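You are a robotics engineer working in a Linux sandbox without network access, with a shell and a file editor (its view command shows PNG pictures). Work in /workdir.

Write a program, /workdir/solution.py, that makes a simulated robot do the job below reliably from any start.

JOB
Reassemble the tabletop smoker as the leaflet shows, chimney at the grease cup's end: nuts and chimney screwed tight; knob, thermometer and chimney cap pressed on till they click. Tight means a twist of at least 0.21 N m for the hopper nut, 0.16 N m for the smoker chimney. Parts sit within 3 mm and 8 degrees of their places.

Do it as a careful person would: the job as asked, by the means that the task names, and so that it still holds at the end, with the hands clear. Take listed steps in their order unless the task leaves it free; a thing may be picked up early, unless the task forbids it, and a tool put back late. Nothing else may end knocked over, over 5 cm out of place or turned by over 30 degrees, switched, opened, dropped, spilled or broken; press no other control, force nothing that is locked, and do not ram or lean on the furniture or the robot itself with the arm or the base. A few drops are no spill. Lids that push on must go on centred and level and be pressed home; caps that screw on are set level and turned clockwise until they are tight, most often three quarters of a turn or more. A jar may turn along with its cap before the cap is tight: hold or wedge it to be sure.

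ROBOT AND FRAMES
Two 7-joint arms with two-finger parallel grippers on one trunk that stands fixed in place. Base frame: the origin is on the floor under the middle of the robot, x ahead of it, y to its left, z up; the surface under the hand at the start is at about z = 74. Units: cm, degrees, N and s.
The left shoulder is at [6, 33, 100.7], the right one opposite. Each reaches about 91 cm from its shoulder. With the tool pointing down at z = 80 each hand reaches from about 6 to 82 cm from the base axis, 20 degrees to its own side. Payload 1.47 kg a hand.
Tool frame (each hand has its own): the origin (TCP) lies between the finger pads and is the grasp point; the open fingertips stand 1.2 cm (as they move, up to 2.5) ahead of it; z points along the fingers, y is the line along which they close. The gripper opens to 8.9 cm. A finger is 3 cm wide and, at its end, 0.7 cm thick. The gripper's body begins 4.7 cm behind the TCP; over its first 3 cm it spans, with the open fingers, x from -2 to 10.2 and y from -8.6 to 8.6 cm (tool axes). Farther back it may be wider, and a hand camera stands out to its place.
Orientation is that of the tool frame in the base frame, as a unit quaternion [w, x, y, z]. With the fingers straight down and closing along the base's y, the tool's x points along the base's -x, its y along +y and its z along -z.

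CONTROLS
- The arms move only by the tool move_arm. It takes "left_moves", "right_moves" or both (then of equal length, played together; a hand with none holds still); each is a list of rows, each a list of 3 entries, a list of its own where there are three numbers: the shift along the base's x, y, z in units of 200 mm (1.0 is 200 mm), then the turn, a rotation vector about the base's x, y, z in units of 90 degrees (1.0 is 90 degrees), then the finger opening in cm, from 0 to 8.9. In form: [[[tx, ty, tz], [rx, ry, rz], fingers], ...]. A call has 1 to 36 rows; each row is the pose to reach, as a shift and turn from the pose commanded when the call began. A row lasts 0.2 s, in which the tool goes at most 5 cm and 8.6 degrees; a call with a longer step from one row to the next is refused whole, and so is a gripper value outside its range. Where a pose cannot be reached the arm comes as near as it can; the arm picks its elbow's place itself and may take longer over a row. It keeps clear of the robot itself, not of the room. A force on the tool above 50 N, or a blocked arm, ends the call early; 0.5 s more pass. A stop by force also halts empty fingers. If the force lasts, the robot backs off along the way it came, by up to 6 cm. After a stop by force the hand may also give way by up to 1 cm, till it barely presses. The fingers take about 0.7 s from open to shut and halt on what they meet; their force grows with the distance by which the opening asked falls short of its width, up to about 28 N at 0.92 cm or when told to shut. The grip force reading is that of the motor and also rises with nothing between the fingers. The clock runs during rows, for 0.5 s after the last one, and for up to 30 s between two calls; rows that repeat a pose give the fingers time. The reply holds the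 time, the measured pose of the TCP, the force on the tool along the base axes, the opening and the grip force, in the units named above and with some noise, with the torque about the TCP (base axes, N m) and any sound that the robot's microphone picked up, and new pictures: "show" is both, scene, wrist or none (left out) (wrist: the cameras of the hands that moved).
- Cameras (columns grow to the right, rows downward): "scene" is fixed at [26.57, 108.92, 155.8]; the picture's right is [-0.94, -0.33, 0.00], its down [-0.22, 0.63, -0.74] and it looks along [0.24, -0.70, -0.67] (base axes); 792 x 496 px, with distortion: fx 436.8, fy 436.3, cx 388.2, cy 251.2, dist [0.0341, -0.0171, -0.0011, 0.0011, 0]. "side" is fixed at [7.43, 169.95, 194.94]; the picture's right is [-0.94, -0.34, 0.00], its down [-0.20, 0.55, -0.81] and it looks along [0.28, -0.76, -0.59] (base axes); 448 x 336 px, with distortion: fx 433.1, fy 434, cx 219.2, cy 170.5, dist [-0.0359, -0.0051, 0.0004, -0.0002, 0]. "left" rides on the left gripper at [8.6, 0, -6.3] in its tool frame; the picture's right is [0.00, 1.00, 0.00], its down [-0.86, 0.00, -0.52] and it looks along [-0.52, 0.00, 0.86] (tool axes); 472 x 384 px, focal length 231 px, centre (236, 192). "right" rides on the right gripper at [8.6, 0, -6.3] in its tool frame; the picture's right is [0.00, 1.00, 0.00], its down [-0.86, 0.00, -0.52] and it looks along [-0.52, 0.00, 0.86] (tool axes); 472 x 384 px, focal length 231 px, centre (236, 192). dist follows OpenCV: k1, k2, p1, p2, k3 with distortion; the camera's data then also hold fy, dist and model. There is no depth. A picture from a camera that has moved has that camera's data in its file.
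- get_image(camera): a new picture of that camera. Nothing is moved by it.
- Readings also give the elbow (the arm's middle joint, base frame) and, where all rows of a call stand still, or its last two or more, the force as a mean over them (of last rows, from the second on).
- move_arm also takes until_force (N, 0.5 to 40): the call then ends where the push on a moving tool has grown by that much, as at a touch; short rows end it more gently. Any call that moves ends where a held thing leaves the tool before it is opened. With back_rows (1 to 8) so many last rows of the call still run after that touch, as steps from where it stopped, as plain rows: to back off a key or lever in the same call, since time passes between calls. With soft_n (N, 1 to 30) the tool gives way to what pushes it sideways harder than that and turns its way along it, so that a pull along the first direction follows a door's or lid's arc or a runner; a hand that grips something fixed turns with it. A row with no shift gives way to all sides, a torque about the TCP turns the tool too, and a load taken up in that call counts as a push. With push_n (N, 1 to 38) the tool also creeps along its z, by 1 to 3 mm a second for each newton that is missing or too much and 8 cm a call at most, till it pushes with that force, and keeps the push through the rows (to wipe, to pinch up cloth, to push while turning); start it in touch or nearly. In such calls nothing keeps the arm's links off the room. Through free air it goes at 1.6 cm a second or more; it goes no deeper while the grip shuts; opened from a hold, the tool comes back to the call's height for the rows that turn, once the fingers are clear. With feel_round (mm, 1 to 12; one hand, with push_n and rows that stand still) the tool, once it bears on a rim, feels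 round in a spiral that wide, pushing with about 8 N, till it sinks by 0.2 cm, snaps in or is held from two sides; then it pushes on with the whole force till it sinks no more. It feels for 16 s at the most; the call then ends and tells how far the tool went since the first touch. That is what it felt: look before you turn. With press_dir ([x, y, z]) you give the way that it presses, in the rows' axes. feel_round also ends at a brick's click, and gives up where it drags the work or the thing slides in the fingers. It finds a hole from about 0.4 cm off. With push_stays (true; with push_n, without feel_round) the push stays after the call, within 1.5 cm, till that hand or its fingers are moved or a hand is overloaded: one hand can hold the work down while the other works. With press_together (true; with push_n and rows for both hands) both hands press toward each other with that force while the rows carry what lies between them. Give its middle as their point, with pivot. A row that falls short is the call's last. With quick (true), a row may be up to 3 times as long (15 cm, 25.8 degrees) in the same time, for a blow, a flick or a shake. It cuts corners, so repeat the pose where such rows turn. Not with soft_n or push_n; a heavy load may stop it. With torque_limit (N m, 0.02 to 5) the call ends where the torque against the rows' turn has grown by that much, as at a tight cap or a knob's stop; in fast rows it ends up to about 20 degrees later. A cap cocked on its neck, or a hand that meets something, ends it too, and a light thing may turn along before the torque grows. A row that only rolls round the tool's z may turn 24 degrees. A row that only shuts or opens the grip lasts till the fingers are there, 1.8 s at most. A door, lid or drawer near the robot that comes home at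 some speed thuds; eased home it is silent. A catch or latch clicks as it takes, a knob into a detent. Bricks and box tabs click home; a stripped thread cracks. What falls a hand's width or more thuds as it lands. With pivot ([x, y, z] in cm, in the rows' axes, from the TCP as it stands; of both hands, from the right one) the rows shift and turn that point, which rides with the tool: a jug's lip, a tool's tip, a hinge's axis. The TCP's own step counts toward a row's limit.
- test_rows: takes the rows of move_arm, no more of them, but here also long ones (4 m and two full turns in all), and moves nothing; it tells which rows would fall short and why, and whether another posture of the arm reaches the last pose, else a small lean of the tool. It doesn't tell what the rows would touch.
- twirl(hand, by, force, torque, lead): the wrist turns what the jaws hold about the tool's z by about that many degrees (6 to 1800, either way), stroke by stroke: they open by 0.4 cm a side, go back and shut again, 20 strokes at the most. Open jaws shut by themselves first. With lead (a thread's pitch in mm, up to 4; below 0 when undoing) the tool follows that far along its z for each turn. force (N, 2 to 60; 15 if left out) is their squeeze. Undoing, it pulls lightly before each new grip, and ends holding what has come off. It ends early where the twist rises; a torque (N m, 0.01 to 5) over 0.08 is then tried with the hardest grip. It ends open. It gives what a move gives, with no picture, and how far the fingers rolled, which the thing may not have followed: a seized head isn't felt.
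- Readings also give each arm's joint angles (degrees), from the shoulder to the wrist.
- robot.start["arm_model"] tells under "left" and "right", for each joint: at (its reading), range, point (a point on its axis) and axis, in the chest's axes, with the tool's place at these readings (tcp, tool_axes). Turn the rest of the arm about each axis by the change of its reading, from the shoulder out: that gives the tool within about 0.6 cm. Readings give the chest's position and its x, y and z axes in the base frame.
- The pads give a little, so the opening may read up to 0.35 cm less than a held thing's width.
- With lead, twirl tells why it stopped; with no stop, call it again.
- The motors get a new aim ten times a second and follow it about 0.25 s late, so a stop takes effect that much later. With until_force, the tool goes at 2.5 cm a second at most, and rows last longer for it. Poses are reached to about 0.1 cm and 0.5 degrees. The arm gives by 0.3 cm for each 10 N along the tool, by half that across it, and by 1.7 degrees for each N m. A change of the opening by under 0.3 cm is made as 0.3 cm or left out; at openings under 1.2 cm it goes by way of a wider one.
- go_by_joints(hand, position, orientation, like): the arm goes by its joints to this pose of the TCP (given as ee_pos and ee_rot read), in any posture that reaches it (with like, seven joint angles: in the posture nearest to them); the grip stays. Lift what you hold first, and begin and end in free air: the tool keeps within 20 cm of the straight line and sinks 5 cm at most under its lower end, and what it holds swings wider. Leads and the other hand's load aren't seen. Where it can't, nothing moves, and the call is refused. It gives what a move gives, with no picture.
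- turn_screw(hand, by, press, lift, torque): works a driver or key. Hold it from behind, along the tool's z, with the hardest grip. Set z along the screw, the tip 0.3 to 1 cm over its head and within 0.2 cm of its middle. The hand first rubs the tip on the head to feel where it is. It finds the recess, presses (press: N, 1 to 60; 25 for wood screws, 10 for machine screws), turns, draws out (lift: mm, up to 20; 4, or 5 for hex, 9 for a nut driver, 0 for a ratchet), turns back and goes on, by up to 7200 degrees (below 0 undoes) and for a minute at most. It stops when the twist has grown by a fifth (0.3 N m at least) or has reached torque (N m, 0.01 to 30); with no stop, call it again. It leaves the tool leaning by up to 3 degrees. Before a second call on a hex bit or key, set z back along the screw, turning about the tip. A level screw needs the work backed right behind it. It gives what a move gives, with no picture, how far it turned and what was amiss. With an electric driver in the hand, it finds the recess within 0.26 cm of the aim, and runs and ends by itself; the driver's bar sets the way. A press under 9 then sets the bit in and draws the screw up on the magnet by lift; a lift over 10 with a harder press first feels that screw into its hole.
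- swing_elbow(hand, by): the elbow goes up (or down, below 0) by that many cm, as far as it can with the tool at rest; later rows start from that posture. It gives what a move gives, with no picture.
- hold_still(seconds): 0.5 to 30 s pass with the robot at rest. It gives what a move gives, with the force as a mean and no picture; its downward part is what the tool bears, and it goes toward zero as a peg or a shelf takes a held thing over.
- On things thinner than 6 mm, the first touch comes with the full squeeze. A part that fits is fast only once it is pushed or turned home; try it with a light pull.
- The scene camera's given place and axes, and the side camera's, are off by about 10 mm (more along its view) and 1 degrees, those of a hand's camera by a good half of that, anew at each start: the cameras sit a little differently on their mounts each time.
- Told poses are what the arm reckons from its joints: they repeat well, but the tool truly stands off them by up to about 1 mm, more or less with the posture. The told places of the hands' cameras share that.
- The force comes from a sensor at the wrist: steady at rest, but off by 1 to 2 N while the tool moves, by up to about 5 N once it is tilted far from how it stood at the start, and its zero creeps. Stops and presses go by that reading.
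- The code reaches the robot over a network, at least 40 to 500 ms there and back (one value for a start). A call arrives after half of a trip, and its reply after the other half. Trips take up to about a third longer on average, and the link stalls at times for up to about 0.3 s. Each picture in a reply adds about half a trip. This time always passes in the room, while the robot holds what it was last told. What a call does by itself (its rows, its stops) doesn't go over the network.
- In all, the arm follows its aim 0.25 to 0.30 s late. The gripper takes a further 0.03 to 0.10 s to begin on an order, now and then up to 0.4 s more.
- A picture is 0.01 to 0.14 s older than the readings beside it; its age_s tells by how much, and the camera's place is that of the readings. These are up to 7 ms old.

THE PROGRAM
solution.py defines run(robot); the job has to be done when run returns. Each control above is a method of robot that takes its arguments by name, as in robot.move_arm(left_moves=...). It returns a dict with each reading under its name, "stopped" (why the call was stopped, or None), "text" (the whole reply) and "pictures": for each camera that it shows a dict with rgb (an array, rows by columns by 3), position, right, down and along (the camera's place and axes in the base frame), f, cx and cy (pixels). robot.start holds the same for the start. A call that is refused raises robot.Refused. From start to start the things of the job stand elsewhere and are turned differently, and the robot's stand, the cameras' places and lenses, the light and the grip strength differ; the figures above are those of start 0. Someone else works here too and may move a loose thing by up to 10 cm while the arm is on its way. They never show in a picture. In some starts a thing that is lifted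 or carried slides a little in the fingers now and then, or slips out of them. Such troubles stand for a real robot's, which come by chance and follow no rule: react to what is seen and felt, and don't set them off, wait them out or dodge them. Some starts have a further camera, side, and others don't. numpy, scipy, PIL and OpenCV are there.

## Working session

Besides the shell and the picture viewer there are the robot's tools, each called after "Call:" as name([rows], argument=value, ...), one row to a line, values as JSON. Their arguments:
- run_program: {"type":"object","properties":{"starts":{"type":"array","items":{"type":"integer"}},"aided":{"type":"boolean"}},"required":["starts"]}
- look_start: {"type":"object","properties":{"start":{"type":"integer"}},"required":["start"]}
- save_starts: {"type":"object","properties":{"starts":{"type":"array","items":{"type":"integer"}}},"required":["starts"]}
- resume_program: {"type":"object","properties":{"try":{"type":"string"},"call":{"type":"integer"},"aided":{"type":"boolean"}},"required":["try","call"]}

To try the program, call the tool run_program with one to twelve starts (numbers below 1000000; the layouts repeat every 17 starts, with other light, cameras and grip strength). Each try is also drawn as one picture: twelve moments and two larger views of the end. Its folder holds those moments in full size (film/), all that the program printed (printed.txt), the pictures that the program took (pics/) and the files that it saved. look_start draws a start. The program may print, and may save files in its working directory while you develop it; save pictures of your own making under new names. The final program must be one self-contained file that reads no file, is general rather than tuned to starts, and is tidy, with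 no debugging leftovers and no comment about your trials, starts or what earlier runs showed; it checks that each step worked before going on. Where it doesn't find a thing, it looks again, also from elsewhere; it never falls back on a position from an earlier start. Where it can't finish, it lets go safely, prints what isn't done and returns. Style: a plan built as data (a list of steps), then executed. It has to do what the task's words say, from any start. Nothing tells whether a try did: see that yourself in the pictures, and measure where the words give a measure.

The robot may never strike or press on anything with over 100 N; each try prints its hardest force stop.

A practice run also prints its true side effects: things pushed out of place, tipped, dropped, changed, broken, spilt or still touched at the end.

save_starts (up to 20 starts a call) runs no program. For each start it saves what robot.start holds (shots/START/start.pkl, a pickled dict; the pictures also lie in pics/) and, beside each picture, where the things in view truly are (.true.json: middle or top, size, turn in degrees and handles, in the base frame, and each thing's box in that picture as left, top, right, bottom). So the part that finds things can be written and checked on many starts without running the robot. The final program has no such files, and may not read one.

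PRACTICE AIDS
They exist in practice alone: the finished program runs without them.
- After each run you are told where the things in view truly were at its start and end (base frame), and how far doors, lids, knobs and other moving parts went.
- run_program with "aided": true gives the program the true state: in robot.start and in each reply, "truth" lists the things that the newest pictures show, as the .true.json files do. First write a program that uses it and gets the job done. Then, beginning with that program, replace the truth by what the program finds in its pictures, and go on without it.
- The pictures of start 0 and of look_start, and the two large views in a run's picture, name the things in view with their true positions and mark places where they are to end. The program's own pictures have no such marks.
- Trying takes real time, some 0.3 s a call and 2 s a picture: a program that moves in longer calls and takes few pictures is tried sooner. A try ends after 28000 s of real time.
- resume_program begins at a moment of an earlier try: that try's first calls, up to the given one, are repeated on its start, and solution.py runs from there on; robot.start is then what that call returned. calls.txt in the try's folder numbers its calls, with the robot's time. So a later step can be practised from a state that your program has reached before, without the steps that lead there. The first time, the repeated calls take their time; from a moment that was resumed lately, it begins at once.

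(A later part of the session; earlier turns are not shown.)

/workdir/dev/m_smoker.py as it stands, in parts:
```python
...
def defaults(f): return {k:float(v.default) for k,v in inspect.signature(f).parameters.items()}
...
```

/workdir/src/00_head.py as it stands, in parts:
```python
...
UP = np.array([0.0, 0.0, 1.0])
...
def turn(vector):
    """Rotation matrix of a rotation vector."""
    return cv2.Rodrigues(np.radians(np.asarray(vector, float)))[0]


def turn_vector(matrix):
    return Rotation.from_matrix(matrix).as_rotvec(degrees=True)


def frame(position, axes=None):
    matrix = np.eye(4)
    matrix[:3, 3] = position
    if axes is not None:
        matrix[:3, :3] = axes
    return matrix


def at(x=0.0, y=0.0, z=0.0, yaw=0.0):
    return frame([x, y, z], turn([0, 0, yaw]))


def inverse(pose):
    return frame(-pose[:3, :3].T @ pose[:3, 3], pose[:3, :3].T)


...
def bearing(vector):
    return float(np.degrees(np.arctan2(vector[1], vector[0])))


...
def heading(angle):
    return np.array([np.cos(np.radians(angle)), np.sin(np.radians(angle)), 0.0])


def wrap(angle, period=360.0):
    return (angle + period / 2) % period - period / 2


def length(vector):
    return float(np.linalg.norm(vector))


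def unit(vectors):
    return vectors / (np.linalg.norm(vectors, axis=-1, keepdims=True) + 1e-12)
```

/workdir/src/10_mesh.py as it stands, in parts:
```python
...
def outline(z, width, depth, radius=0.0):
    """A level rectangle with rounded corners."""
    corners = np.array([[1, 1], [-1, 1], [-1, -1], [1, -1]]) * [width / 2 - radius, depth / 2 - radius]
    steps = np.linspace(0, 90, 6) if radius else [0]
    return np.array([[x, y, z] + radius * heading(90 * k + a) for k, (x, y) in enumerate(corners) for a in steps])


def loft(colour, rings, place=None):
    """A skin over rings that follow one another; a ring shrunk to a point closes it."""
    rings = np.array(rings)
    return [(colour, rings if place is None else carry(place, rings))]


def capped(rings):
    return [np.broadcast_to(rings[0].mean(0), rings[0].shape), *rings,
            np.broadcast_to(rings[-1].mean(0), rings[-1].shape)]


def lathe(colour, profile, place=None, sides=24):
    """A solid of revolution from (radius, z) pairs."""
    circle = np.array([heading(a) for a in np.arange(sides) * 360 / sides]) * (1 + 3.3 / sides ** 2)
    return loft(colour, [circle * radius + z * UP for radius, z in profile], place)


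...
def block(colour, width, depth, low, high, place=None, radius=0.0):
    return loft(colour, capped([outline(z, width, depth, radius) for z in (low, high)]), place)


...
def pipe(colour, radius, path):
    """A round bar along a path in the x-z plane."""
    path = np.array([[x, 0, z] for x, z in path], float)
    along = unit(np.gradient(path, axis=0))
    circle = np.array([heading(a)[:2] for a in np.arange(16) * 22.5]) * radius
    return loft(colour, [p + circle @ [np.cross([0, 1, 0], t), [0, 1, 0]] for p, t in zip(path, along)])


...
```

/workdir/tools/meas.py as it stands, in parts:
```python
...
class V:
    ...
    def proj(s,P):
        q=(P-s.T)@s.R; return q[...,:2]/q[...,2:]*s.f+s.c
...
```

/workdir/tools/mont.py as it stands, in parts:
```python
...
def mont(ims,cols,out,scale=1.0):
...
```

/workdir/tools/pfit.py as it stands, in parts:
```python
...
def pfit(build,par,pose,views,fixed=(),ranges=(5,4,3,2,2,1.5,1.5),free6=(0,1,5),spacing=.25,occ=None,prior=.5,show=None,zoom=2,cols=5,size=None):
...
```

View /workdir/v/a.png

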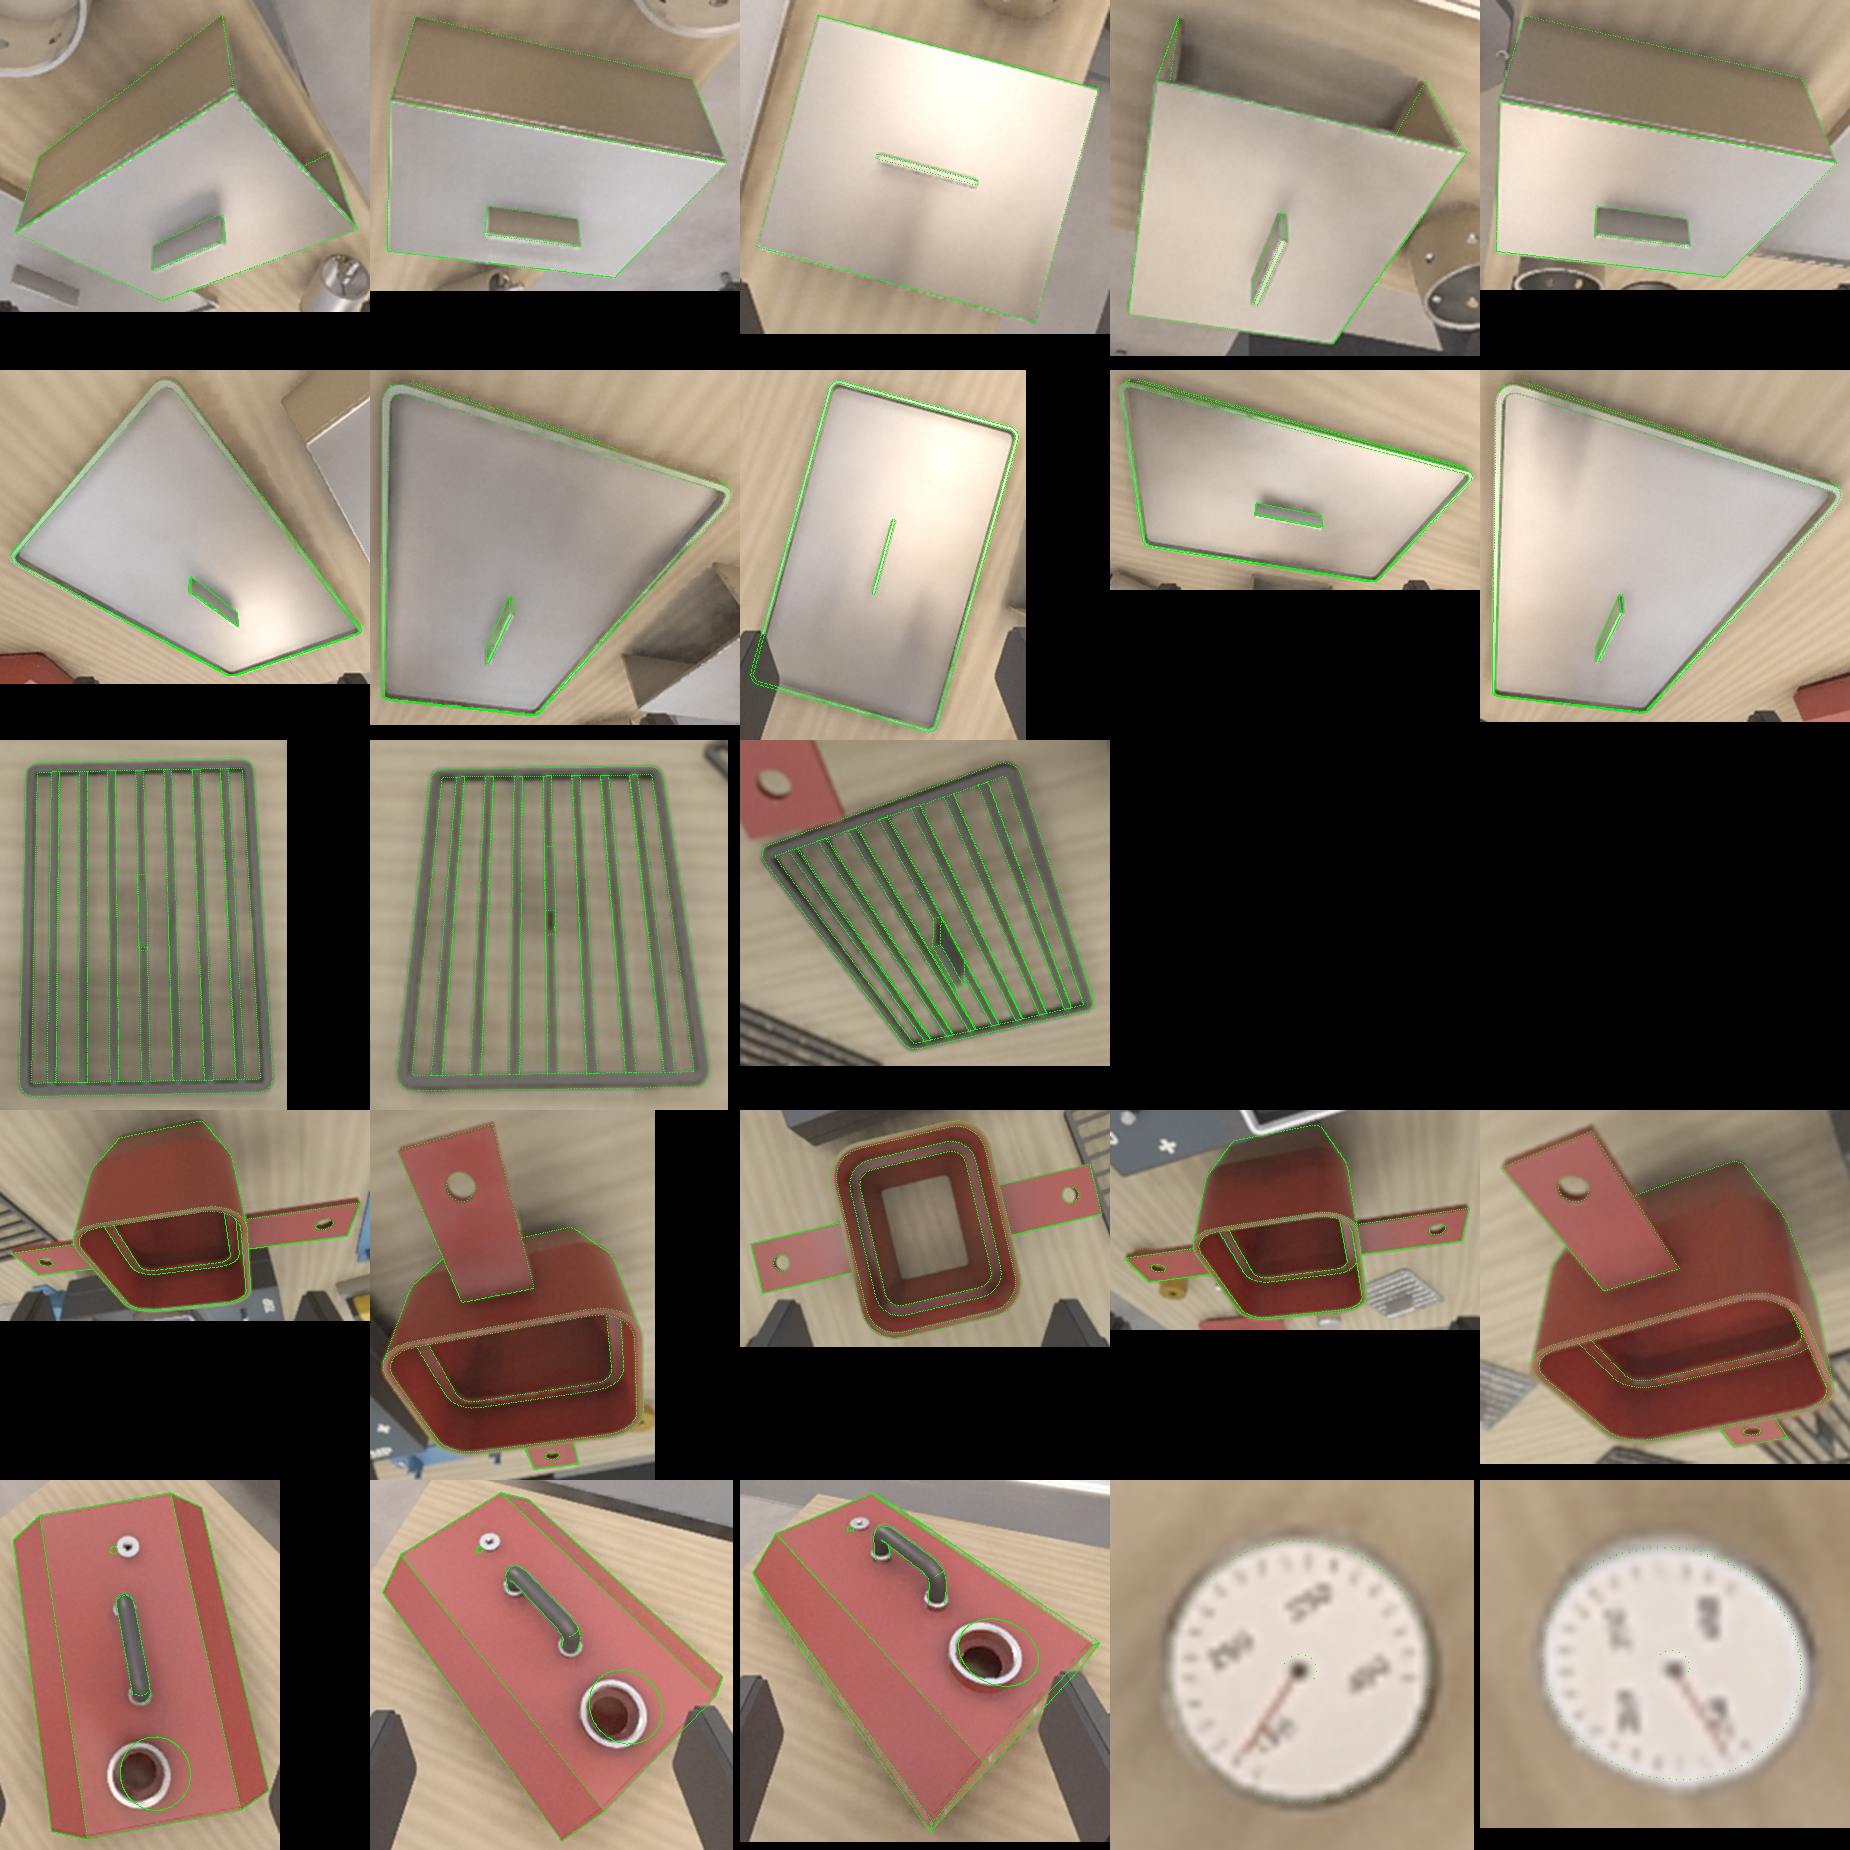

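View /workdir/v/b.png

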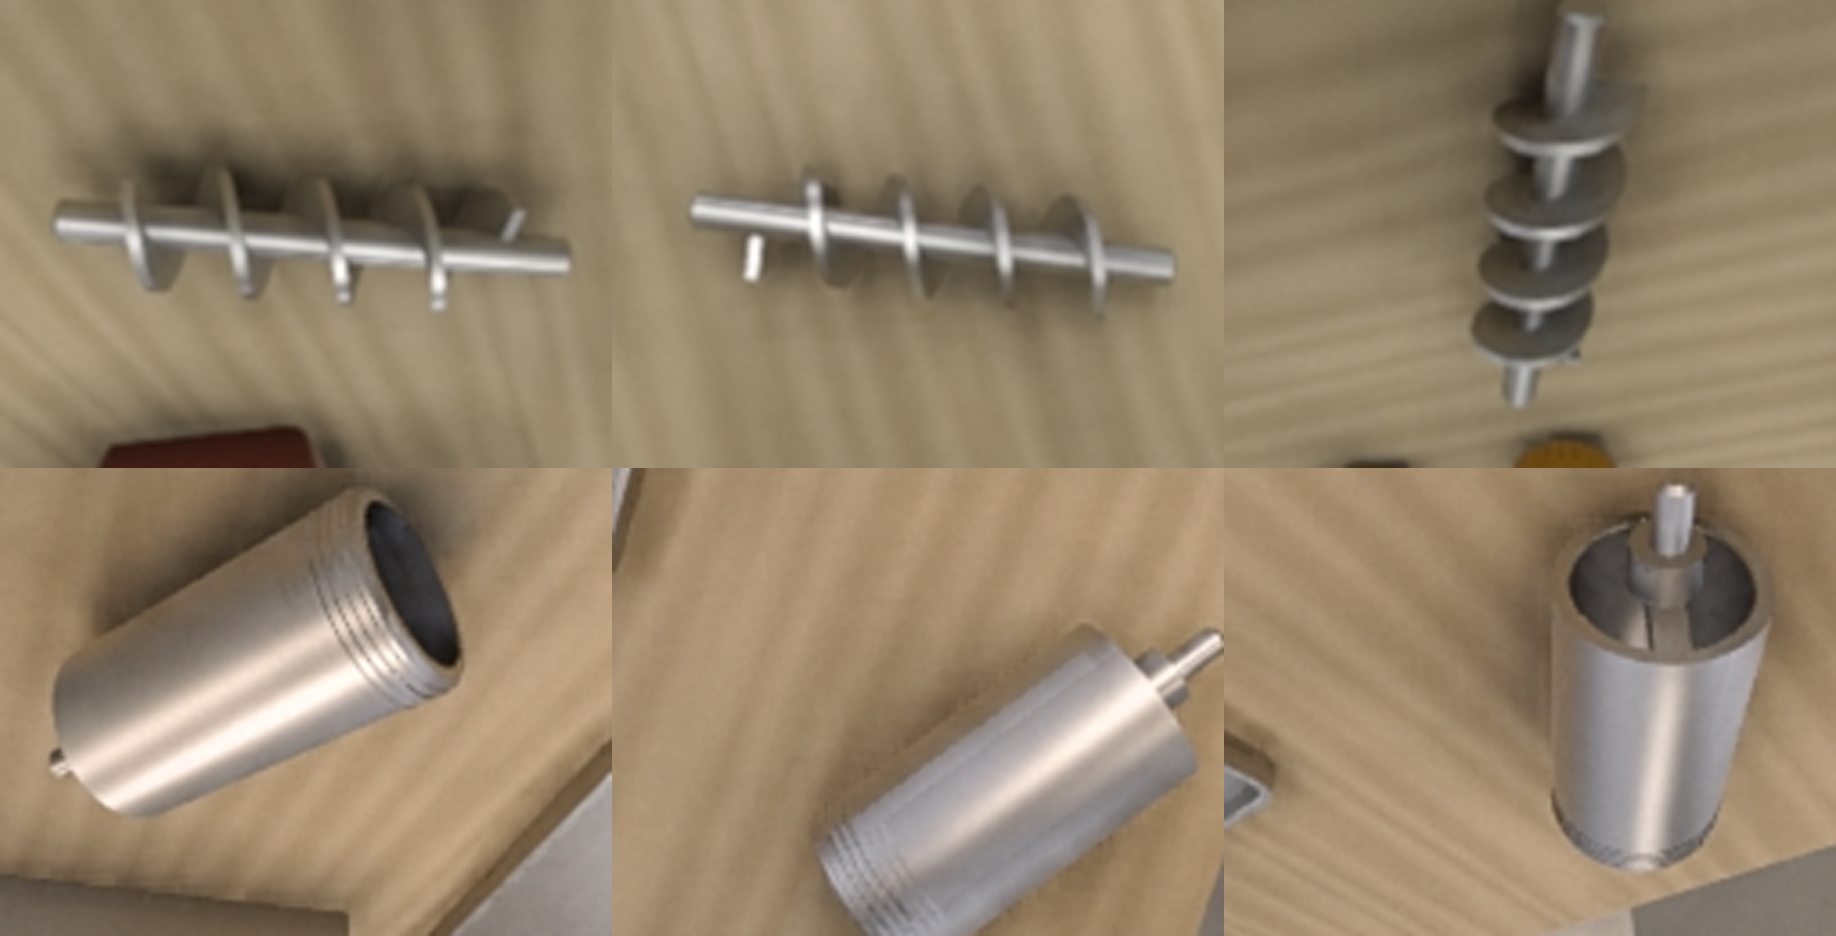

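```bash
cd /workdir; cat > dev/t.py <<'E'
from dev.m_parts import *
def hood(w=26.6,d=18.6,h1=3.5,h2=6.75,d2=11.6,cx=9.3,cy=-1.3,cr=2.4,ci=1.9,ch=8.,tx=-9.,ty=1.3,tr=1.,th=7.2,hx=3.5,hr=.62,hz=10.05,ti=.3):
    s=loft('red',capped([outline(0,w,d),outline(h1,w,d),outline(h2,w,d2)]))
    s+=lathe('steel',[(cr,h2),(cr,ch),(ci,ch),(ci,h2)],at(cx,cy))+lathe('steel',[(tr,h2),(tr,th),(ti,th),(ti,h2)],at(tx,ty))
    s+=pipe('dark',hr,[(-hx,h2),(-hx,hz-1),(-hx+.3,hz-.3),(-hx+1,hz),(hx-1,hz),(hx-.3,hz-.3),(hx,hz-1),(hx,h2)])
    return s
JOBS['hood']=(hood,at(87.62,59.52,74,-120.7),T(B,'hood'))
ims=job('hood',300,ranges=(5,4,3,2,2,1.5,1.5,1.2),fixed=('w','d'))
def chimney(r=1.85,h=6.6,t=.25,pr=.3,ph=8.7,hr=.6,hh=7.2):
    return lathe('steel',[(r-t,0),(r,0),(r,h),(r-t,h),(r-t,0)])+lathe('steel',[(hr,h-.4),(hr,hh),(pr,hh),(pr,ph),(0,ph)])
a=bearing([-5.06,-6.87])
p,pose,im=pfit(chimney,defaults(chimney),frame([38.58,73.18,75.85],turn([0,0,a])@LY),T(B,'chimney'),free6=(0,1,2,5),size=300,spacing=.15,ranges=(8,6,5,4,3,2,2,1.5)); ims+=im[:3]
def cradle(l=10.6,w=2.8,h=.8,el=14.6,ew=2.4,eh=.2,px=4.4,pt=.6,pz=1.6,py=.95,pw=.4,pz2=2.5):
    s=block('blue',l,w,0,h)+block('blue',el,ew,0,eh)
    for k in(1,-1):
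        s+=block('blue',pt,2*py+pw,h,pz,at(k*px))
        for j in(1,-1): s+=block('blue',pt,pw,pz,pz2,at(k*px,j*py))
    return s
c=(C[32].on(232,142,74.3)+C[32].on(264,285,74.3))/2; print(c,C[32].on(232,142,74.3))
p,pose,im=pfit(cradle,defaults(cradle),at(c[0],c[1],74,90),T(C,'cradle'),size=300,spacing=.15,ranges=(8,6,5,4,3,2,2,1.5)); ims+=[im[0],im[2]]
def blk(l=5.,w=4.,h=2.6,el=9.,ew=2.,eh=.2): return block('blue',l,w,0,h)+block('blue',el,ew,0,eh)
c=SM[14].on(266,58,76.6); print(c)
p,pose,im=pfit(blk,defaults(blk),at(c[0],c[1],74,90),[SM[14],SM[13],SM[9],B[31],B[32]],size=300,spacing=.15,ranges=(8,6,5,4,3,2,2,1.5)); ims+=[im[0],im[3]]
for vs,P in (([B[0],B[4],B[1],B[5],B[7],B[8],B[9],SM[7]],[34.5,31.6,76.8]),):
    for v in vs:
        u=v.proj(np.array(P)); r=int(231*4/np.linalg.norm(v.T-P)); 
        ims.append(cv2.resize(cv2.getRectSubPix((255*(v.rgb[:,:,::-1]/255.)**.6).astype(np.uint8),(2*r,2*r),tuple(u)),(300,300),interpolation=cv2.INTER_CUBIC)); print(round(bearing(v.T-P)+61),end=' ')
mont(ims,6,'v/a.png')
E
python3 -m dev.t
```

```text
hood pose [87.65 59.53 74.  ] -120.7 tilt 0.0 rms 0.21 h1=3.46 h2=6.67 d2=11.62 cx=9.20 cy=-1.23 cr=2.27 ci=1.87 ch=8.01 tx=-8.78? ty=1.17 tr=0.93 th=7.16? hx=3.50 hr=0.64 hz=9.98 ti=0.32
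pose [38.64 73.15 75.99] -126.6 tilt 90.0 rms 0.51 r=1.86 h=6.61 t=0.33 pr=0.48 ph=8.63 hr=0.44 hh=7.65
[39.19318651 -8.82624385 74.3       ] [40.00415988 -2.66599613 74.3       ]
pose [38.91 -8.61 74.  ] 90.1 tilt 0.0 rms 0.43 l=10.51 w=2.92 h=0.76 el=14.67 ew=1.41 eh=0.20 px=4.33 pt=0.52 pz=1.90 py=1.01 pw=0.00 pz2=2.12
[78.36499689 -3.8410148  76.6       ]
pose [78.58 -4.06 74.  ] 90.1 tilt 0.0 rms 0.26 l=5.97 w=4.37 h=2.58 el=10.40 ew=2.46 eh=0.24
-44 136 12 162 145 33 229 43 
```

View /workdir/v/a.png

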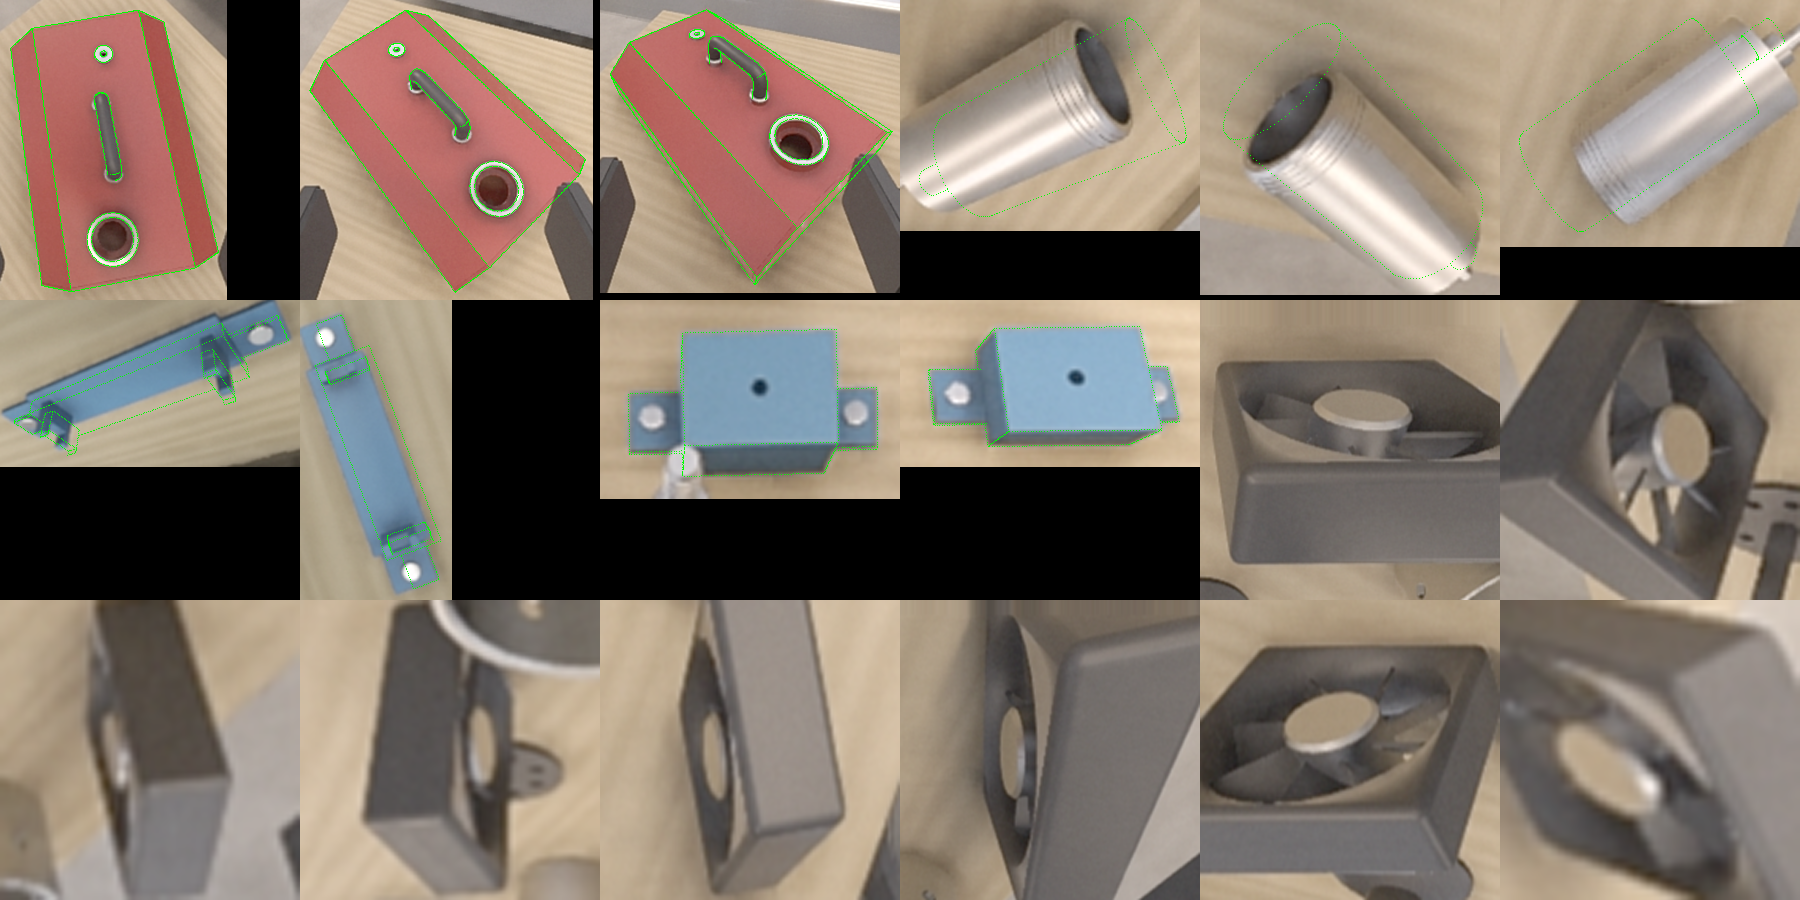

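```bash
cd /workdir; df -h . | tail -1; cat > dev/t.py <<'E'
from dev.m_parts import *
def chimney(r=1.85,h=6.6,t=.25,pr=.3,ph=8.7,hr=.6,hh=7.2):
    return lathe('steel',[(r-t,0),(r,0),(r,h),(r-t,h),(r-t,0)])+lathe('steel',[(hr,h-.4),(hr,hh),(pr,hh),(pr,ph),(0,ph)])
o=B[17].on(150+(868-612)/3.6,130+(900-468)/3.6,75.85); e=B[17].on(150+(1220-612)/3.6,130+(636-468)/3.6,75.85); print(o,e,length(e-o))
a=bearing(e-o); ims=[]
p,pose,im=pfit(chimney,defaults(chimney),frame(e-8.7*heading(a),turn([0,0,a])@LY),T(B,'chimney'),free6=(0,1,2,5),size=250,spacing=.15,ranges=(8,6,5,4,3,2,2,1.5)); ims+=im
def cradle(l=10.6,w=2.8,h=.4,el=14.6,ew=2.4,eh=.2,px=4.4,pt=.6,pz=1.6,py=.8,pw=.4,pz2=2.5):
    s=block('blue',l,w,0,h)+block('blue',el,ew,0,eh)
    for k in(1,-1):
        s+=block('blue',pt,2*py+pw,h,pz,at(k*px))
        for j in(1,-1): s+=block('blue',pt,pw,pz,pz2,at(k*px,j*py))
    return s
p,pose,im=pfit(cradle,defaults(cradle),at(38.3,-8.6,74,90),T(C,'cradle'),size=250,spacing=.15,ranges=(8,6,5,4,3,2,2,1.5)); ims+=[im[0],im[2]]
mont(ims,7,'v/a.png')
E
python3 -m dev.t
cat > dev/log.py <<'E'


# ---- development only
import pickle as _pk, time as _time, sys as _sys
class _Log:
    def __init__(s,r):
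        s._r=r; s.start=r.start; s.Refused=r.Refused; s._f=open('log.pkl','wb'); s._t=open('log.txt','w'); s._n=0; s._dump('start',{},r.start); s._t0=_time.time()
    def _dump(s,name,k,d):
        e=dict(d); e['pictures']={c:{**p,'rgb':cv2.imencode('.png',p['rgb'])[1]} for c,p in d.get('pictures',{}).items()}
        _pk.dump((name,k,e),s._f); s._f.flush()
    def note(s,*a):
        s._t.write('# '+' '.join(str(x) for x in a)+'\n'); s._t.flush()
    def __getattr__(s,name):
        def call(**k):
            s._n+=1
            try: d=getattr(s._r,name)(**k)
            except s.Refused as e:
                s._t.write(f'{s._n} {name} REFUSED {e}\n'); _pk.dump((name,k,str(e)),s._f); raise
            s._dump(name,k,d)
            h=k.get('hand') or k.get('camera') or ('left' if 'left_moves' in k else 'right' if 'right_moves' in k else '')
            o='right' if h=='left' else 'left' if h else 'zzz'
            txt=' | '.join(l.replace(h+'_','') for l in d['text'].split('\n') if not l.startswith((o+'_',o+' joints','chest',h+' joints',h+'_elbow',h+'_ee_rot')))
            kk={a:(len(b) if a.endswith('moves') else b) for a,b in k.items()}
            s._t.write(f'{s._n} [{_time.time()-s._t0:.0f}] {name} {kk} {txt}\n'); s._t.flush()
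            return d
        return call
_run=run
def run(robot):
    global LOG
    LOG=_Log(robot); c=_time.process_time()
    try: _run(LOG)
    finally: print('real %.0f cpu %.0f'%(_time.time()-LOG._t0,_time.process_time()-c))
E
cat > src/30_arm.py <<'E'
# ---------------------------------------------------------------- arms

FINGERS_DOWN = np.diag([-1.0, 1.0, -1.0])
CAMERA = frame([8.6, 0, -6.3], np.array([[0, 1, 0], [-0.855, 0, -0.5185], [-0.5185, 0, 0.855]]).T)
CAMERA_PITCH = 31.2
WIDE = 8.9


def tool_axes(roll, tilt=0.0):
    """The camera side faces away from the bearing `roll`; with a tilt the fingers point toward that bearing."""
    return turn([0, 0, roll]) @ turn([0, -tilt, 0]) @ FINGERS_DOWN


def lean_and_roll(pose):
    """The tool's orientation as a roll about the vertical, followed by a lean (a level rotation vector)."""
    axis = np.cross(-UP, pose[:3, 2])
    lean = unit(axis) * np.degrees(np.arctan2(length(axis), -pose[2, 2]))
    return lean, bearing((turn(-lean) @ pose[:3, :3] @ FINGERS_DOWN)[:, 0])


class Arm:
    """One arm: keeps its commanded pose and turns lists of poses into rows."""

    def __init__(self, robot, side):
        self.robot, self.side = robot, side
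        self.sign = 1 if side == "left" else -1
        self.shoulder = np.array(robot.start["chest position"]) + robot.start["arm_model"][side]["point"][0]
        self.opening = WIDE
        self.mount = np.eye(4)
        self.read(robot.start)
        self.resync()

    def read(self, reply):
        w, x, y, z = reply[self.side + "_ee_rot"]
        self.reply = reply
        self.pose = frame(reply[self.side + "_ee_pos"], Rotation.from_quat([x, y, z, w]).as_matrix())
        self.gap = reply[self.side + "_opening"]
        self.force = np.array(reply.get(self.side + "_mean force", reply[self.side + "_wrist_force"]), float)
        self.joints = reply[self.side + "_joint angles"]

    def resync(self):
        self.aim = self.pose
        near = bearing(self.pose[:3, 3] - self.shoulder) + 180 + self.sign * self.joints[6]
        self.roll = near + wrap(lean_and_roll(self.pose)[1] - near)

    def roll_for(self, pose):
        """The unwrapped roll at which the last joint reaches this pose."""
        middle = bearing(pose[:3, 3] - self.shoulder) + 180
        return middle + wrap(lean_and_roll(pose)[1] - middle)

    def between(self, poses, step, angle, start=None):
        """Closely spaced (pose, roll) pairs through the poses."""
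        last, last_roll = (self.aim, self.roll) if start is None else (start, self.roll_for(start))
        path = []
        for pose in poses:
            (lean0, roll0), (lean1, roll1) = lean_and_roll(last), lean_and_roll(pose)
            small = abs(wrap(roll1 - roll0)) < 12
            roll = last_roll + wrap(roll1 - roll0) if small else self.roll_for(pose)
            swing = length(lean1 - lean0) + abs(roll - last_roll)
            count = int(max(1, np.ceil(length(pose[:3, 3] - last[:3, 3]) / step), np.ceil(swing / angle)))
            for t in np.arange(1, count + 1) / count:
                now = last_roll + t * (roll - last_roll)
                axes = turn(lean0 + t * (lean1 - lean0)) @ tool_axes(now)
                path.append((frame(last[:3, 3] + t * (pose[:3, 3] - last[:3, 3]), axes), now))
            last, last_roll = pose, roll
        return path

    def rows(self, poses):
        return {self.side + "_moves": [
            [((pose[:3, 3] - self.aim[:3, 3]) / 20).tolist(),
             (turn_vector(pose[:3, :3] @ self.aim[:3, :3].T) / 90).tolist(), float(self.opening)] for pose in poses]}

    def move(self, poses, opening=None, step=4.5, angle=8.0, rest=0, **options):
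        """Go through the poses; tells whether the hand got to the last one."""
        if opening is not None:
            self.opening = float(np.clip(opening, 0, WIDE))
        path = self.between(poses, step, angle)
        path += path[-1:] * rest
        show = options.pop("show", None)
        while path:
            count = max(1, sum(np.cumprod([abs(roll - self.roll) < 150 for _, roll in path[:36]])))
            now, path = path[:count], path[count:]
            extra = {"show": show} if show and not path else {}
            self.read(self.robot.move_arm(**self.rows([pose for pose, _ in now]), **options, **extra))
            self.aim, self.roll = now[-1]
            if self.reply["stopped"] or "out of reach" in self.reply["text"]:
                self.resync()
                return False
        return True


E
cat > dev/e1.py <<'E'
def run(robot):
    arms={s:Arm(robot,s) for s in('left','right')}
    def camera_at(x,y,z,roll,pitch):
        return frame([x,y,z],tool_axes(roll,pitch-CAMERA_PITCH)@CAMERA[:3,:3])@inverse(CAMERA)
    L,R=arms['left'],arms['right']
    Q=dict(step=7,angle=15,quick=True)
    L.move([frame([38,50,110],tool_axes(100))],**Q)
    for x,y,z,roll,pitch in [(40,-50,107,250,5),(42,-26,107,200,20),(42,-2,107,270,5),(60,2,109,215,-8),(60,-14,107,130,-5),(68,-28,107,180,-12),(66,-50,107,170,-12)]:
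        print(R.move([camera_at(x,y,z,roll,pitch)],rest=3,show='wrist',**Q),R.joints)
    R.move([frame([38,-50,110],tool_axes(220))],**Q)
    for x,y,z,roll,pitch in [(40,62,107,130,5),(42,38,107,160,20),(42,14,107,90,5),(60,6,109,145,-8),(60,22,107,230,-5),(68,32,107,180,-12),(66,58,107,200,-12)]:
        print(L.move([camera_at(x,y,z,roll,pitch)],rest=3,show='wrist',**Q),L.joints)
E
cat src/00_head.py src/30_arm.py dev/e1.py dev/log.py > solution.py
```

```text
/dev/vda        252G  1.6G   80G   2% /
[37.06668799 72.69343873 75.85      ] [32.32550745 65.64728527 75.85      ] 8.492765837269651
pose [37.22 72.58 75.79] -125.0 tilt 90.0 rms 0.29 r=1.79 h=6.49 t=0.31 pr=0.19 ph=8.37 hr=0.60 hh=6.77
pose [38.42 -8.53 74.  ] 90.0 tilt 0.0 rms 0.34 l=10.42 w=3.18 h=0.21 el=14.82 ew=2.48 eh=0.04 px=4.40 pt=0.54 pz=1.40 py=0.70 pw=0.37 pz2=2.12
```

View /workdir/v/a.png

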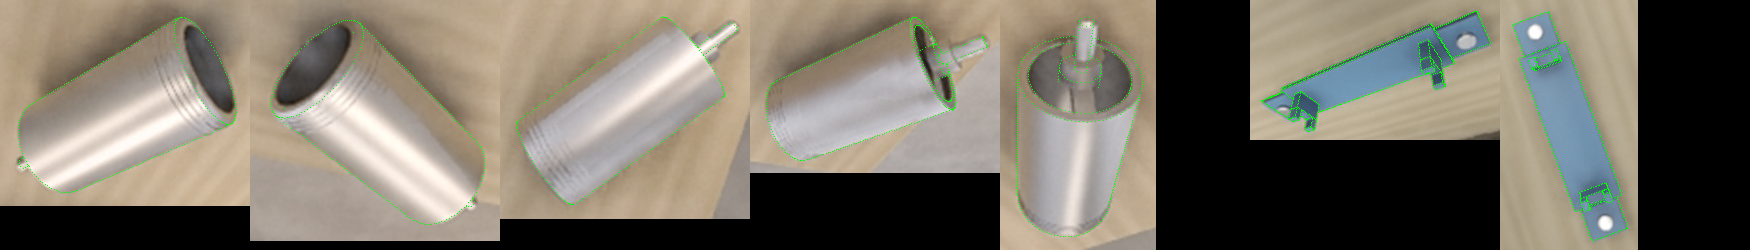

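Call:
run_program(starts=[1,2,3,4])

```text
start 1: the program ran to its end; ended at 45 s after 16 calls; force stops 0; side effects: none; picture: runs/009_start1/film.png
truly, at the start (base frame, cm): pellet auger middle [30.9, 0.1, 75.2], turned 106.0 degrees; auger motor middle [38.3, 5.4, 76.3], turned -118.0 degrees; draft fan middle [28.5, -13.4, 76.8], turned -159.0 degrees; small pellet hopper middle [51.1, -27.5, 78.5], turned -89.0 degrees; hopper guard middle [61.3, -41.4, 75.2], turned 14.0 degrees; hopper cover middle [44.7, -45.0, 75.5], turned 110.0 degrees; fire pot middle [35.8, 34.6, 75.8], turned 59.0 degrees; burn plate middle [28.7, 14.3, 76.0], turned -122.0 degrees; heat baffle middle [34.8, 49.5, 77.1], turned -80.0 degrees; small drip pan middle [54.7, 49.9, 74.9], turned -98.0 degrees; half grate middle [83.8, -27.7, 75.2], turned -21.0 degrees; half grate middle [78.9, -49.7, 75.2], turned 75.0 degrees; grease cup middle [31.0, 23.8, 76.4], turned -104.0 degrees; smoker hood middle [83.0, 50.4, 79.5], turned 12.0 degrees; control knob middle [30.3, -53.4, 74.9], turned 73.0 degrees; hopper nut middle [30.7, -33.8, 74.7], turned -161.0 degrees
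truly, at the end (base frame, cm): pellet auger middle [30.9, 0.1, 75.2], turned 106.0 degrees; auger motor middle [38.3, 5.4, 76.3], turned -118.0 degrees; draft fan middle [28.5, -13.4, 76.8], turned -159.0 degrees; small pellet hopper middle [51.1, -27.5, 78.5], turned -89.0 degrees; hopper guard middle [61.3, -41.4, 75.2], turned 14.0 degrees; hopper cover middle [44.7, -45.0, 75.5], turned 110.0 degrees; fire pot middle [35.8, 34.6, 75.8], turned 59.0 degrees; burn plate middle [28.7, 14.3, 76.0], turned -122.0 degrees; heat baffle middle [34.8, 49.5, 77.1], turned -80.0 degrees; small drip pan middle [54.7, 49.9, 74.9], turned -98.0 degrees; half grate middle [83.8, -27.7, 75.2], turned -21.0 degrees; half grate middle [78.9, -49.7, 75.2], turned 75.0 degrees; grease cup middle [31.0, 23.8, 76.4], turned -104.0 degrees; smoker hood middle [83.0, 50.4, 79.5], turned 12.0 degrees; control knob middle [30.3, -53.4, 74.9], turned 73.0 degrees; hopper nut middle [30.7, -33.8, 74.7], turned -161.0 degrees
True [41.8, -45.1, -73.4, 125.1, -17.3, 73.9, -89.1]
True [19.5, -47.2, -10.3, 153.7, -6.4, 62.1, -5.9]
True [57.4, -15.1, -29.1, 135.1, 21.3, 47.4, -74.7]
True [56.2, 8.1, -22.8, 122.1, 16.4, 11.6, -15.5]
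True [84.0, 24.1, -56.9, 105.5, -18.9, 56.0, 90.7]
True [36.0, 8.3, -31.5, 129.8, -2.0, 0.2, 8.3]
True [-7.6, 7.8, -4.7, 126.6, 40.0, 3.3, -41.2]
True [39.6, -26.2, -88.3, 116.3, -0.4, 68.4, -97.2]
True [0.6, -45.2, -16.2, 151.6, -6.4, 62.7, -29.5]
True [40.1, -23.1, -29.1, 139.9, 17.6, 55.9, -86.7]
True [40.5, 0.5, -13.2, 129.8, 26.2, 11.9, -31.7]
True [40.9, 7.5, -14.8, 114.9, -41.4, 56.2, 99.9]
True [7.6, 6.8, -6.9, 130.3, -2.2, -0.1, 3.4]
True [-20.9, 11.9, 0.2, 123.1, 19.6, 1.8, -20.1]
real 63 cpu 0

start 2: the program ran to its end; ended at 43 s after 16 calls; force stops 0; side effects: none; picture: runs/009_start2/film.png
truly, at the start (base frame, cm): pellet auger middle [46.0, -10.7, 75.6], turned 1.0 degrees; auger motor middle [49.6, -2.4, 76.3], turned 27.0 degrees; draft fan middle [44.0, -22.2, 76.8], turned -77.0 degrees; small pellet hopper middle [58.6, -21.6, 78.5], turned -94.0 degrees; hopper guard middle [65.5, -40.0, 75.2], turned 118.0 degrees; hopper cover middle [44.2, -37.9, 75.5], turned 99.0 degrees; fire pot middle [47.2, 32.9, 75.8], turned 73.0 degrees; burn plate middle [37.8, 12.7, 76.0], turned 72.0 degrees; heat baffle middle [44.8, 47.7, 77.1], turned 85.0 degrees; small drip pan middle [62.8, 55.2, 74.9], turned -79.0 degrees; half grate middle [80.9, -23.6, 75.2], turned -90.0 degrees; half grate middle [85.1, -42.7, 75.2], turned 5.0 degrees; grease cup middle [47.2, 24.2, 76.4], turned -173.0 degrees; smoker hood middle [93.1, 52.3, 79.5], turned -163.0 degrees; control knob middle [42.7, 4.8, 74.9], turned 53.0 degrees; hopper nut middle [38.4, -21.1, 74.7], turned -3.0 degrees
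truly, at the end (base frame, cm): pellet auger middle [46.0, -10.7, 75.6], turned 1.0 degrees; auger motor middle [49.6, -2.4, 76.3], turned 27.0 degrees; draft fan middle [44.0, -22.2, 76.8], turned -77.0 degrees; small pellet hopper middle [58.6, -21.6, 78.5], turned -94.0 degrees; hopper guard middle [65.5, -40.0, 75.2], turned 118.0 degrees; hopper cover middle [44.2, -37.9, 75.5], turned 99.0 degrees; fire pot middle [47.2, 32.9, 75.8], turned 73.0 degrees; burn plate middle [37.8, 12.7, 76.0], turned 72.0 degrees; heat baffle middle [44.8, 47.7, 77.1], turned 85.0 degrees; small drip pan middle [62.8, 55.2, 74.9], turned -79.0 degrees; half grate middle [80.9, -23.6, 75.2], turned -90.0 degrees; half grate middle [85.1, -42.7, 75.2], turned 5.0 degrees; grease cup middle [47.2, 24.2, 76.4], turned -173.0 degrees; smoker hood middle [93.1, 52.3, 79.5], turned -163.0 degrees; control knob middle [42.7, 4.8, 74.9], turned 53.0 degrees; hopper nut middle [38.4, -21.1, 74.7], turned -3.0 degrees
True [41.5, -44.0, -73.4, 125.0, -16.3, 73.8, -90.1]
True [18.3, -47.0, -9.3, 153.7, -5.7, 62.1, -6.5]
True [55.7, -14.9, -27.5, 135.2, 22.2, 47.4, -75.1]
True [54.1, 7.9, -20.6, 122.2, 15.6, 11.6, -14.6]
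True [81.8, 22.7, -54.0, 105.7, -21.1, 56.3, 92.3]
True [35.4, 8.2, -31.1, 130.0, -3.5, -0.1, 10.0]
True [-9.4, 7.7, -2.9, 126.8, 39.3, 3.0, -40.3]
True [3.0, 3.9, -63.2, 114.7, 28.7, 75.5, -120.7]
True [-8.6, -43.6, -8.7, 151.5, 0.5, 62.5, -35.8]
True [27.2, -21.0, -17.4, 139.6, 23.2, 57.6, -91.2]
True [28.0, 0.7, -0.8, 129.6, 25.5, 12.0, -31.3]
True [29.7, 7.1, -3.1, 115.0, -43.0, 56.6, 100.6]
True [-1.2, 6.8, 1.1, 130.3, -7.4, -0.1, 7.1]
True [-26.2, 11.8, 4.7, 123.6, 11.3, 1.3, -13.2]
real 61 cpu 0

start 3: the program ran to its end; ended at 42 s after 16 calls; force stops 0; side effects: none; picture: runs/009_start3/film.png
truly, at the start (base frame, cm): pellet auger middle [44.2, -19.3, 75.6], turned -20.0 degrees; auger motor middle [39.8, 9.3, 76.3], turned -150.0 degrees; draft fan middle [47.3, -7.8, 76.8], turned 153.0 degrees; small pellet hopper middle [59.9, -32.7, 78.5], turned -98.0 degrees; hopper guard middle [63.0, -48.5, 75.2], turned -79.0 degrees; hopper cover middle [46.6, -56.4, 75.5], turned -8.0 degrees; fire pot middle [46.4, 31.0, 75.8], turned -110.0 degrees; burn plate middle [42.8, 18.9, 76.0], turned 113.0 degrees; heat baffle middle [60.5, 36.3, 77.1], turned 85.0 degrees; small drip pan middle [62.8, 57.1, 74.9], turned -89.0 degrees; half grate middle [89.9, -30.9, 75.2], turned -74.0 degrees; half grate middle [84.5, -52.0, 75.2], turned -45.0 degrees; grease cup middle [50.1, 10.3, 76.4], turned 81.0 degrees; smoker hood middle [92.7, 46.8, 79.5], turned -157.0 degrees; control knob middle [41.2, -46.0, 74.9], turned -90.0 degrees; hopper nut middle [44.8, -33.9, 74.7], turned -14.0 degrees
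truly, at the end (base frame, cm): pellet auger middle [44.2, -19.3, 75.6], turned -20.0 degrees; auger motor middle [39.8, 9.3, 76.3], turned -150.0 degrees; draft fan middle [47.3, -7.8, 76.8], turned 153.0 degrees; small pellet hopper middle [59.9, -32.7, 78.5], turned -98.0 degrees; hopper guard middle [63.0, -48.5, 75.2], turned -79.0 degrees; hopper cover middle [46.6, -56.4, 75.5], turned -8.0 degrees; fire pot middle [46.4, 31.0, 75.8], turned -110.0 degrees; burn plate middle [42.8, 18.9, 76.0], turned 113.0 degrees; heat baffle middle [60.5, 36.3, 77.1], turned 85.0 degrees; small drip pan middle [62.8, 57.1, 74.9], turned -89.0 degrees; half grate middle [89.9, -30.9, 75.2], turned -74.0 degrees; half grate middle [84.5, -52.0, 75.2], turned -45.0 degrees; grease cup middle [50.1, 10.3, 76.4], turned 81.0 degrees; smoker hood middle [92.7, 46.8, 79.5], turned -157.0 degrees; control knob middle [41.2, -46.0, 74.9], turned -90.0 degrees; hopper nut middle [44.8, -33.9, 74.7], turned -14.0 degrees
True [41.9, -45.0, -73.3, 125.1, -17.4, 74.1, -89.0]
True [19.5, -47.5, -10.1, 153.9, -6.6, 61.9, -5.6]
True [57.6, -15.1, -29.2, 135.0, 21.4, 47.5, -74.6]
True [56.2, 8.0, -22.7, 122.3, 16.2, 11.4, -15.2]
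True [83.6, 23.7, -56.1, 105.7, -19.8, 55.9, 91.3]
True [36.2, 8.4, -31.8, 129.8, -2.9, 0.0, 9.2]
True [-7.5, 7.8, -4.7, 126.6, 39.7, 3.4, -41.1]
True [-10.8, 2.3, -48.6, 115.3, 27.4, 74.3, -119.6]
True [-15.2, -43.0, -3.4, 151.5, 5.2, 62.7, -40.0]
True [18.8, -20.1, -9.7, 139.2, 26.3, 58.9, -93.7]
True [19.6, 0.7, 7.6, 129.6, 24.0, 11.9, -29.9]
True [22.3, 7.4, 4.7, 114.5, -43.8, 57.8, 101.0]
True [-6.5, 6.9, 5.8, 130.2, -13.0, -0.2, 12.1]
True [-31.1, 11.9, 9.0, 123.5, 5.1, 1.8, -8.3]
real 58 cpu 0

start 4: the program ran to its end; ended at 39 s after 16 calls; force stops 0; side effects: none; picture: runs/009_start4/film.png
truly, at the start (base frame, cm): pellet auger middle [27.8, -18.0, 75.2], turned 106.0 degrees; auger motor middle [30.2, -3.5, 76.3], turned -177.0 degrees; draft fan middle [36.0, 2.4, 76.8], turned 12.0 degrees; small pellet hopper middle [50.3, -27.5, 78.5], turned -91.0 degrees; hopper guard middle [62.8, -44.4, 75.2], turned -70.0 degrees; hopper cover middle [38.7, -50.1, 75.5], turned -57.0 degrees; fire pot middle [32.1, 22.1, 75.8], turned -155.0 degrees; burn plate middle [31.7, 31.3, 76.0], turned -167.0 degrees; heat baffle middle [32.9, 43.8, 77.1], turned -88.0 degrees; small drip pan middle [48.9, 50.4, 74.9], turned -90.0 degrees; half grate middle [75.6, -27.1, 75.2], turned -97.0 degrees; half grate middle [79.3, -44.4, 75.2], turned -89.0 degrees; grease cup middle [32.7, 9.7, 76.4], turned 129.0 degrees; smoker hood middle [80.6, 49.2, 79.5], turned -73.0 degrees; control knob middle [40.6, -37.9, 74.9], turned -151.0 degrees; hopper nut middle [33.5, -25.2, 74.7], turned 88.0 degrees
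truly, at the end (base frame, cm): pellet auger middle [27.8, -18.0, 75.2], turned 106.0 degrees; auger motor middle [30.2, -3.5, 76.3], turned -177.0 degrees; draft fan middle [36.0, 2.4, 76.8], turned 12.0 degrees; small pellet hopper middle [50.3, -27.5, 78.5], turned -91.0 degrees; hopper guard middle [62.8, -44.4, 75.2], turned -70.0 degrees; hopper cover middle [38.7, -50.1, 75.5], turned -57.0 degrees; fire pot middle [32.1, 22.1, 75.8], turned -155.0 degrees; burn plate middle [31.7, 31.3, 76.0], turned -167.0 degrees; heat baffle middle [32.9, 43.8, 77.1], turned -88.0 degrees; small drip pan middle [48.9, 50.4, 74.9], turned -90.0 degrees; half grate middle [75.6, -27.1, 75.2], turned -97.0 degrees; half grate middle [79.3, -44.4, 75.2], turned -89.0 degrees; grease cup middle [32.7, 9.7, 76.4], turned 129.0 degrees; smoker hood middle [80.6, 49.2, 79.5], turned -73.0 degrees; control knob middle [40.6, -37.9, 74.9], turned -151.0 degrees; hopper nut middle [33.5, -25.2, 74.7], turned 88.0 degrees
True [42.5, -46.4, -73.4, 124.9, -18.5, 74.6, -88.0]
True [20.6, -47.5, -11.0, 153.7, -7.5, 62.0, -4.8]
True [59.6, -15.4, -31.1, 135.1, 20.7, 47.1, -74.2]
True [57.4, 8.2, -23.9, 122.0, 18.6, 11.8, -17.3]
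True [86.1, 25.2, -59.5, 106.0, -17.2, 55.1, 89.7]
True [35.9, 8.3, -31.3, 129.9, -1.2, 0.0, 7.7]
True [-6.9, 7.7, -5.2, 126.8, 40.2, 3.0, -41.3]
True [39.4, -27.4, -87.7, 116.4, -1.8, 68.4, -96.5]
True [1.4, -44.9, -16.9, 151.2, -6.7, 63.2, -29.4]
True [40.9, -23.5, -29.9, 140.1, 17.1, 55.7, -86.3]
True [41.5, 0.7, -14.2, 129.7, 24.8, 11.7, -30.3]
True [42.2, 7.8, -16.2, 114.6, -40.8, 56.2, 99.2]
True [7.7, 6.7, -6.9, 130.5, -1.0, -0.4, 2.1]
True [-20.1, 11.9, -0.5, 123.2, 19.6, 1.7, -20.2]
real 57 cpu 0
```

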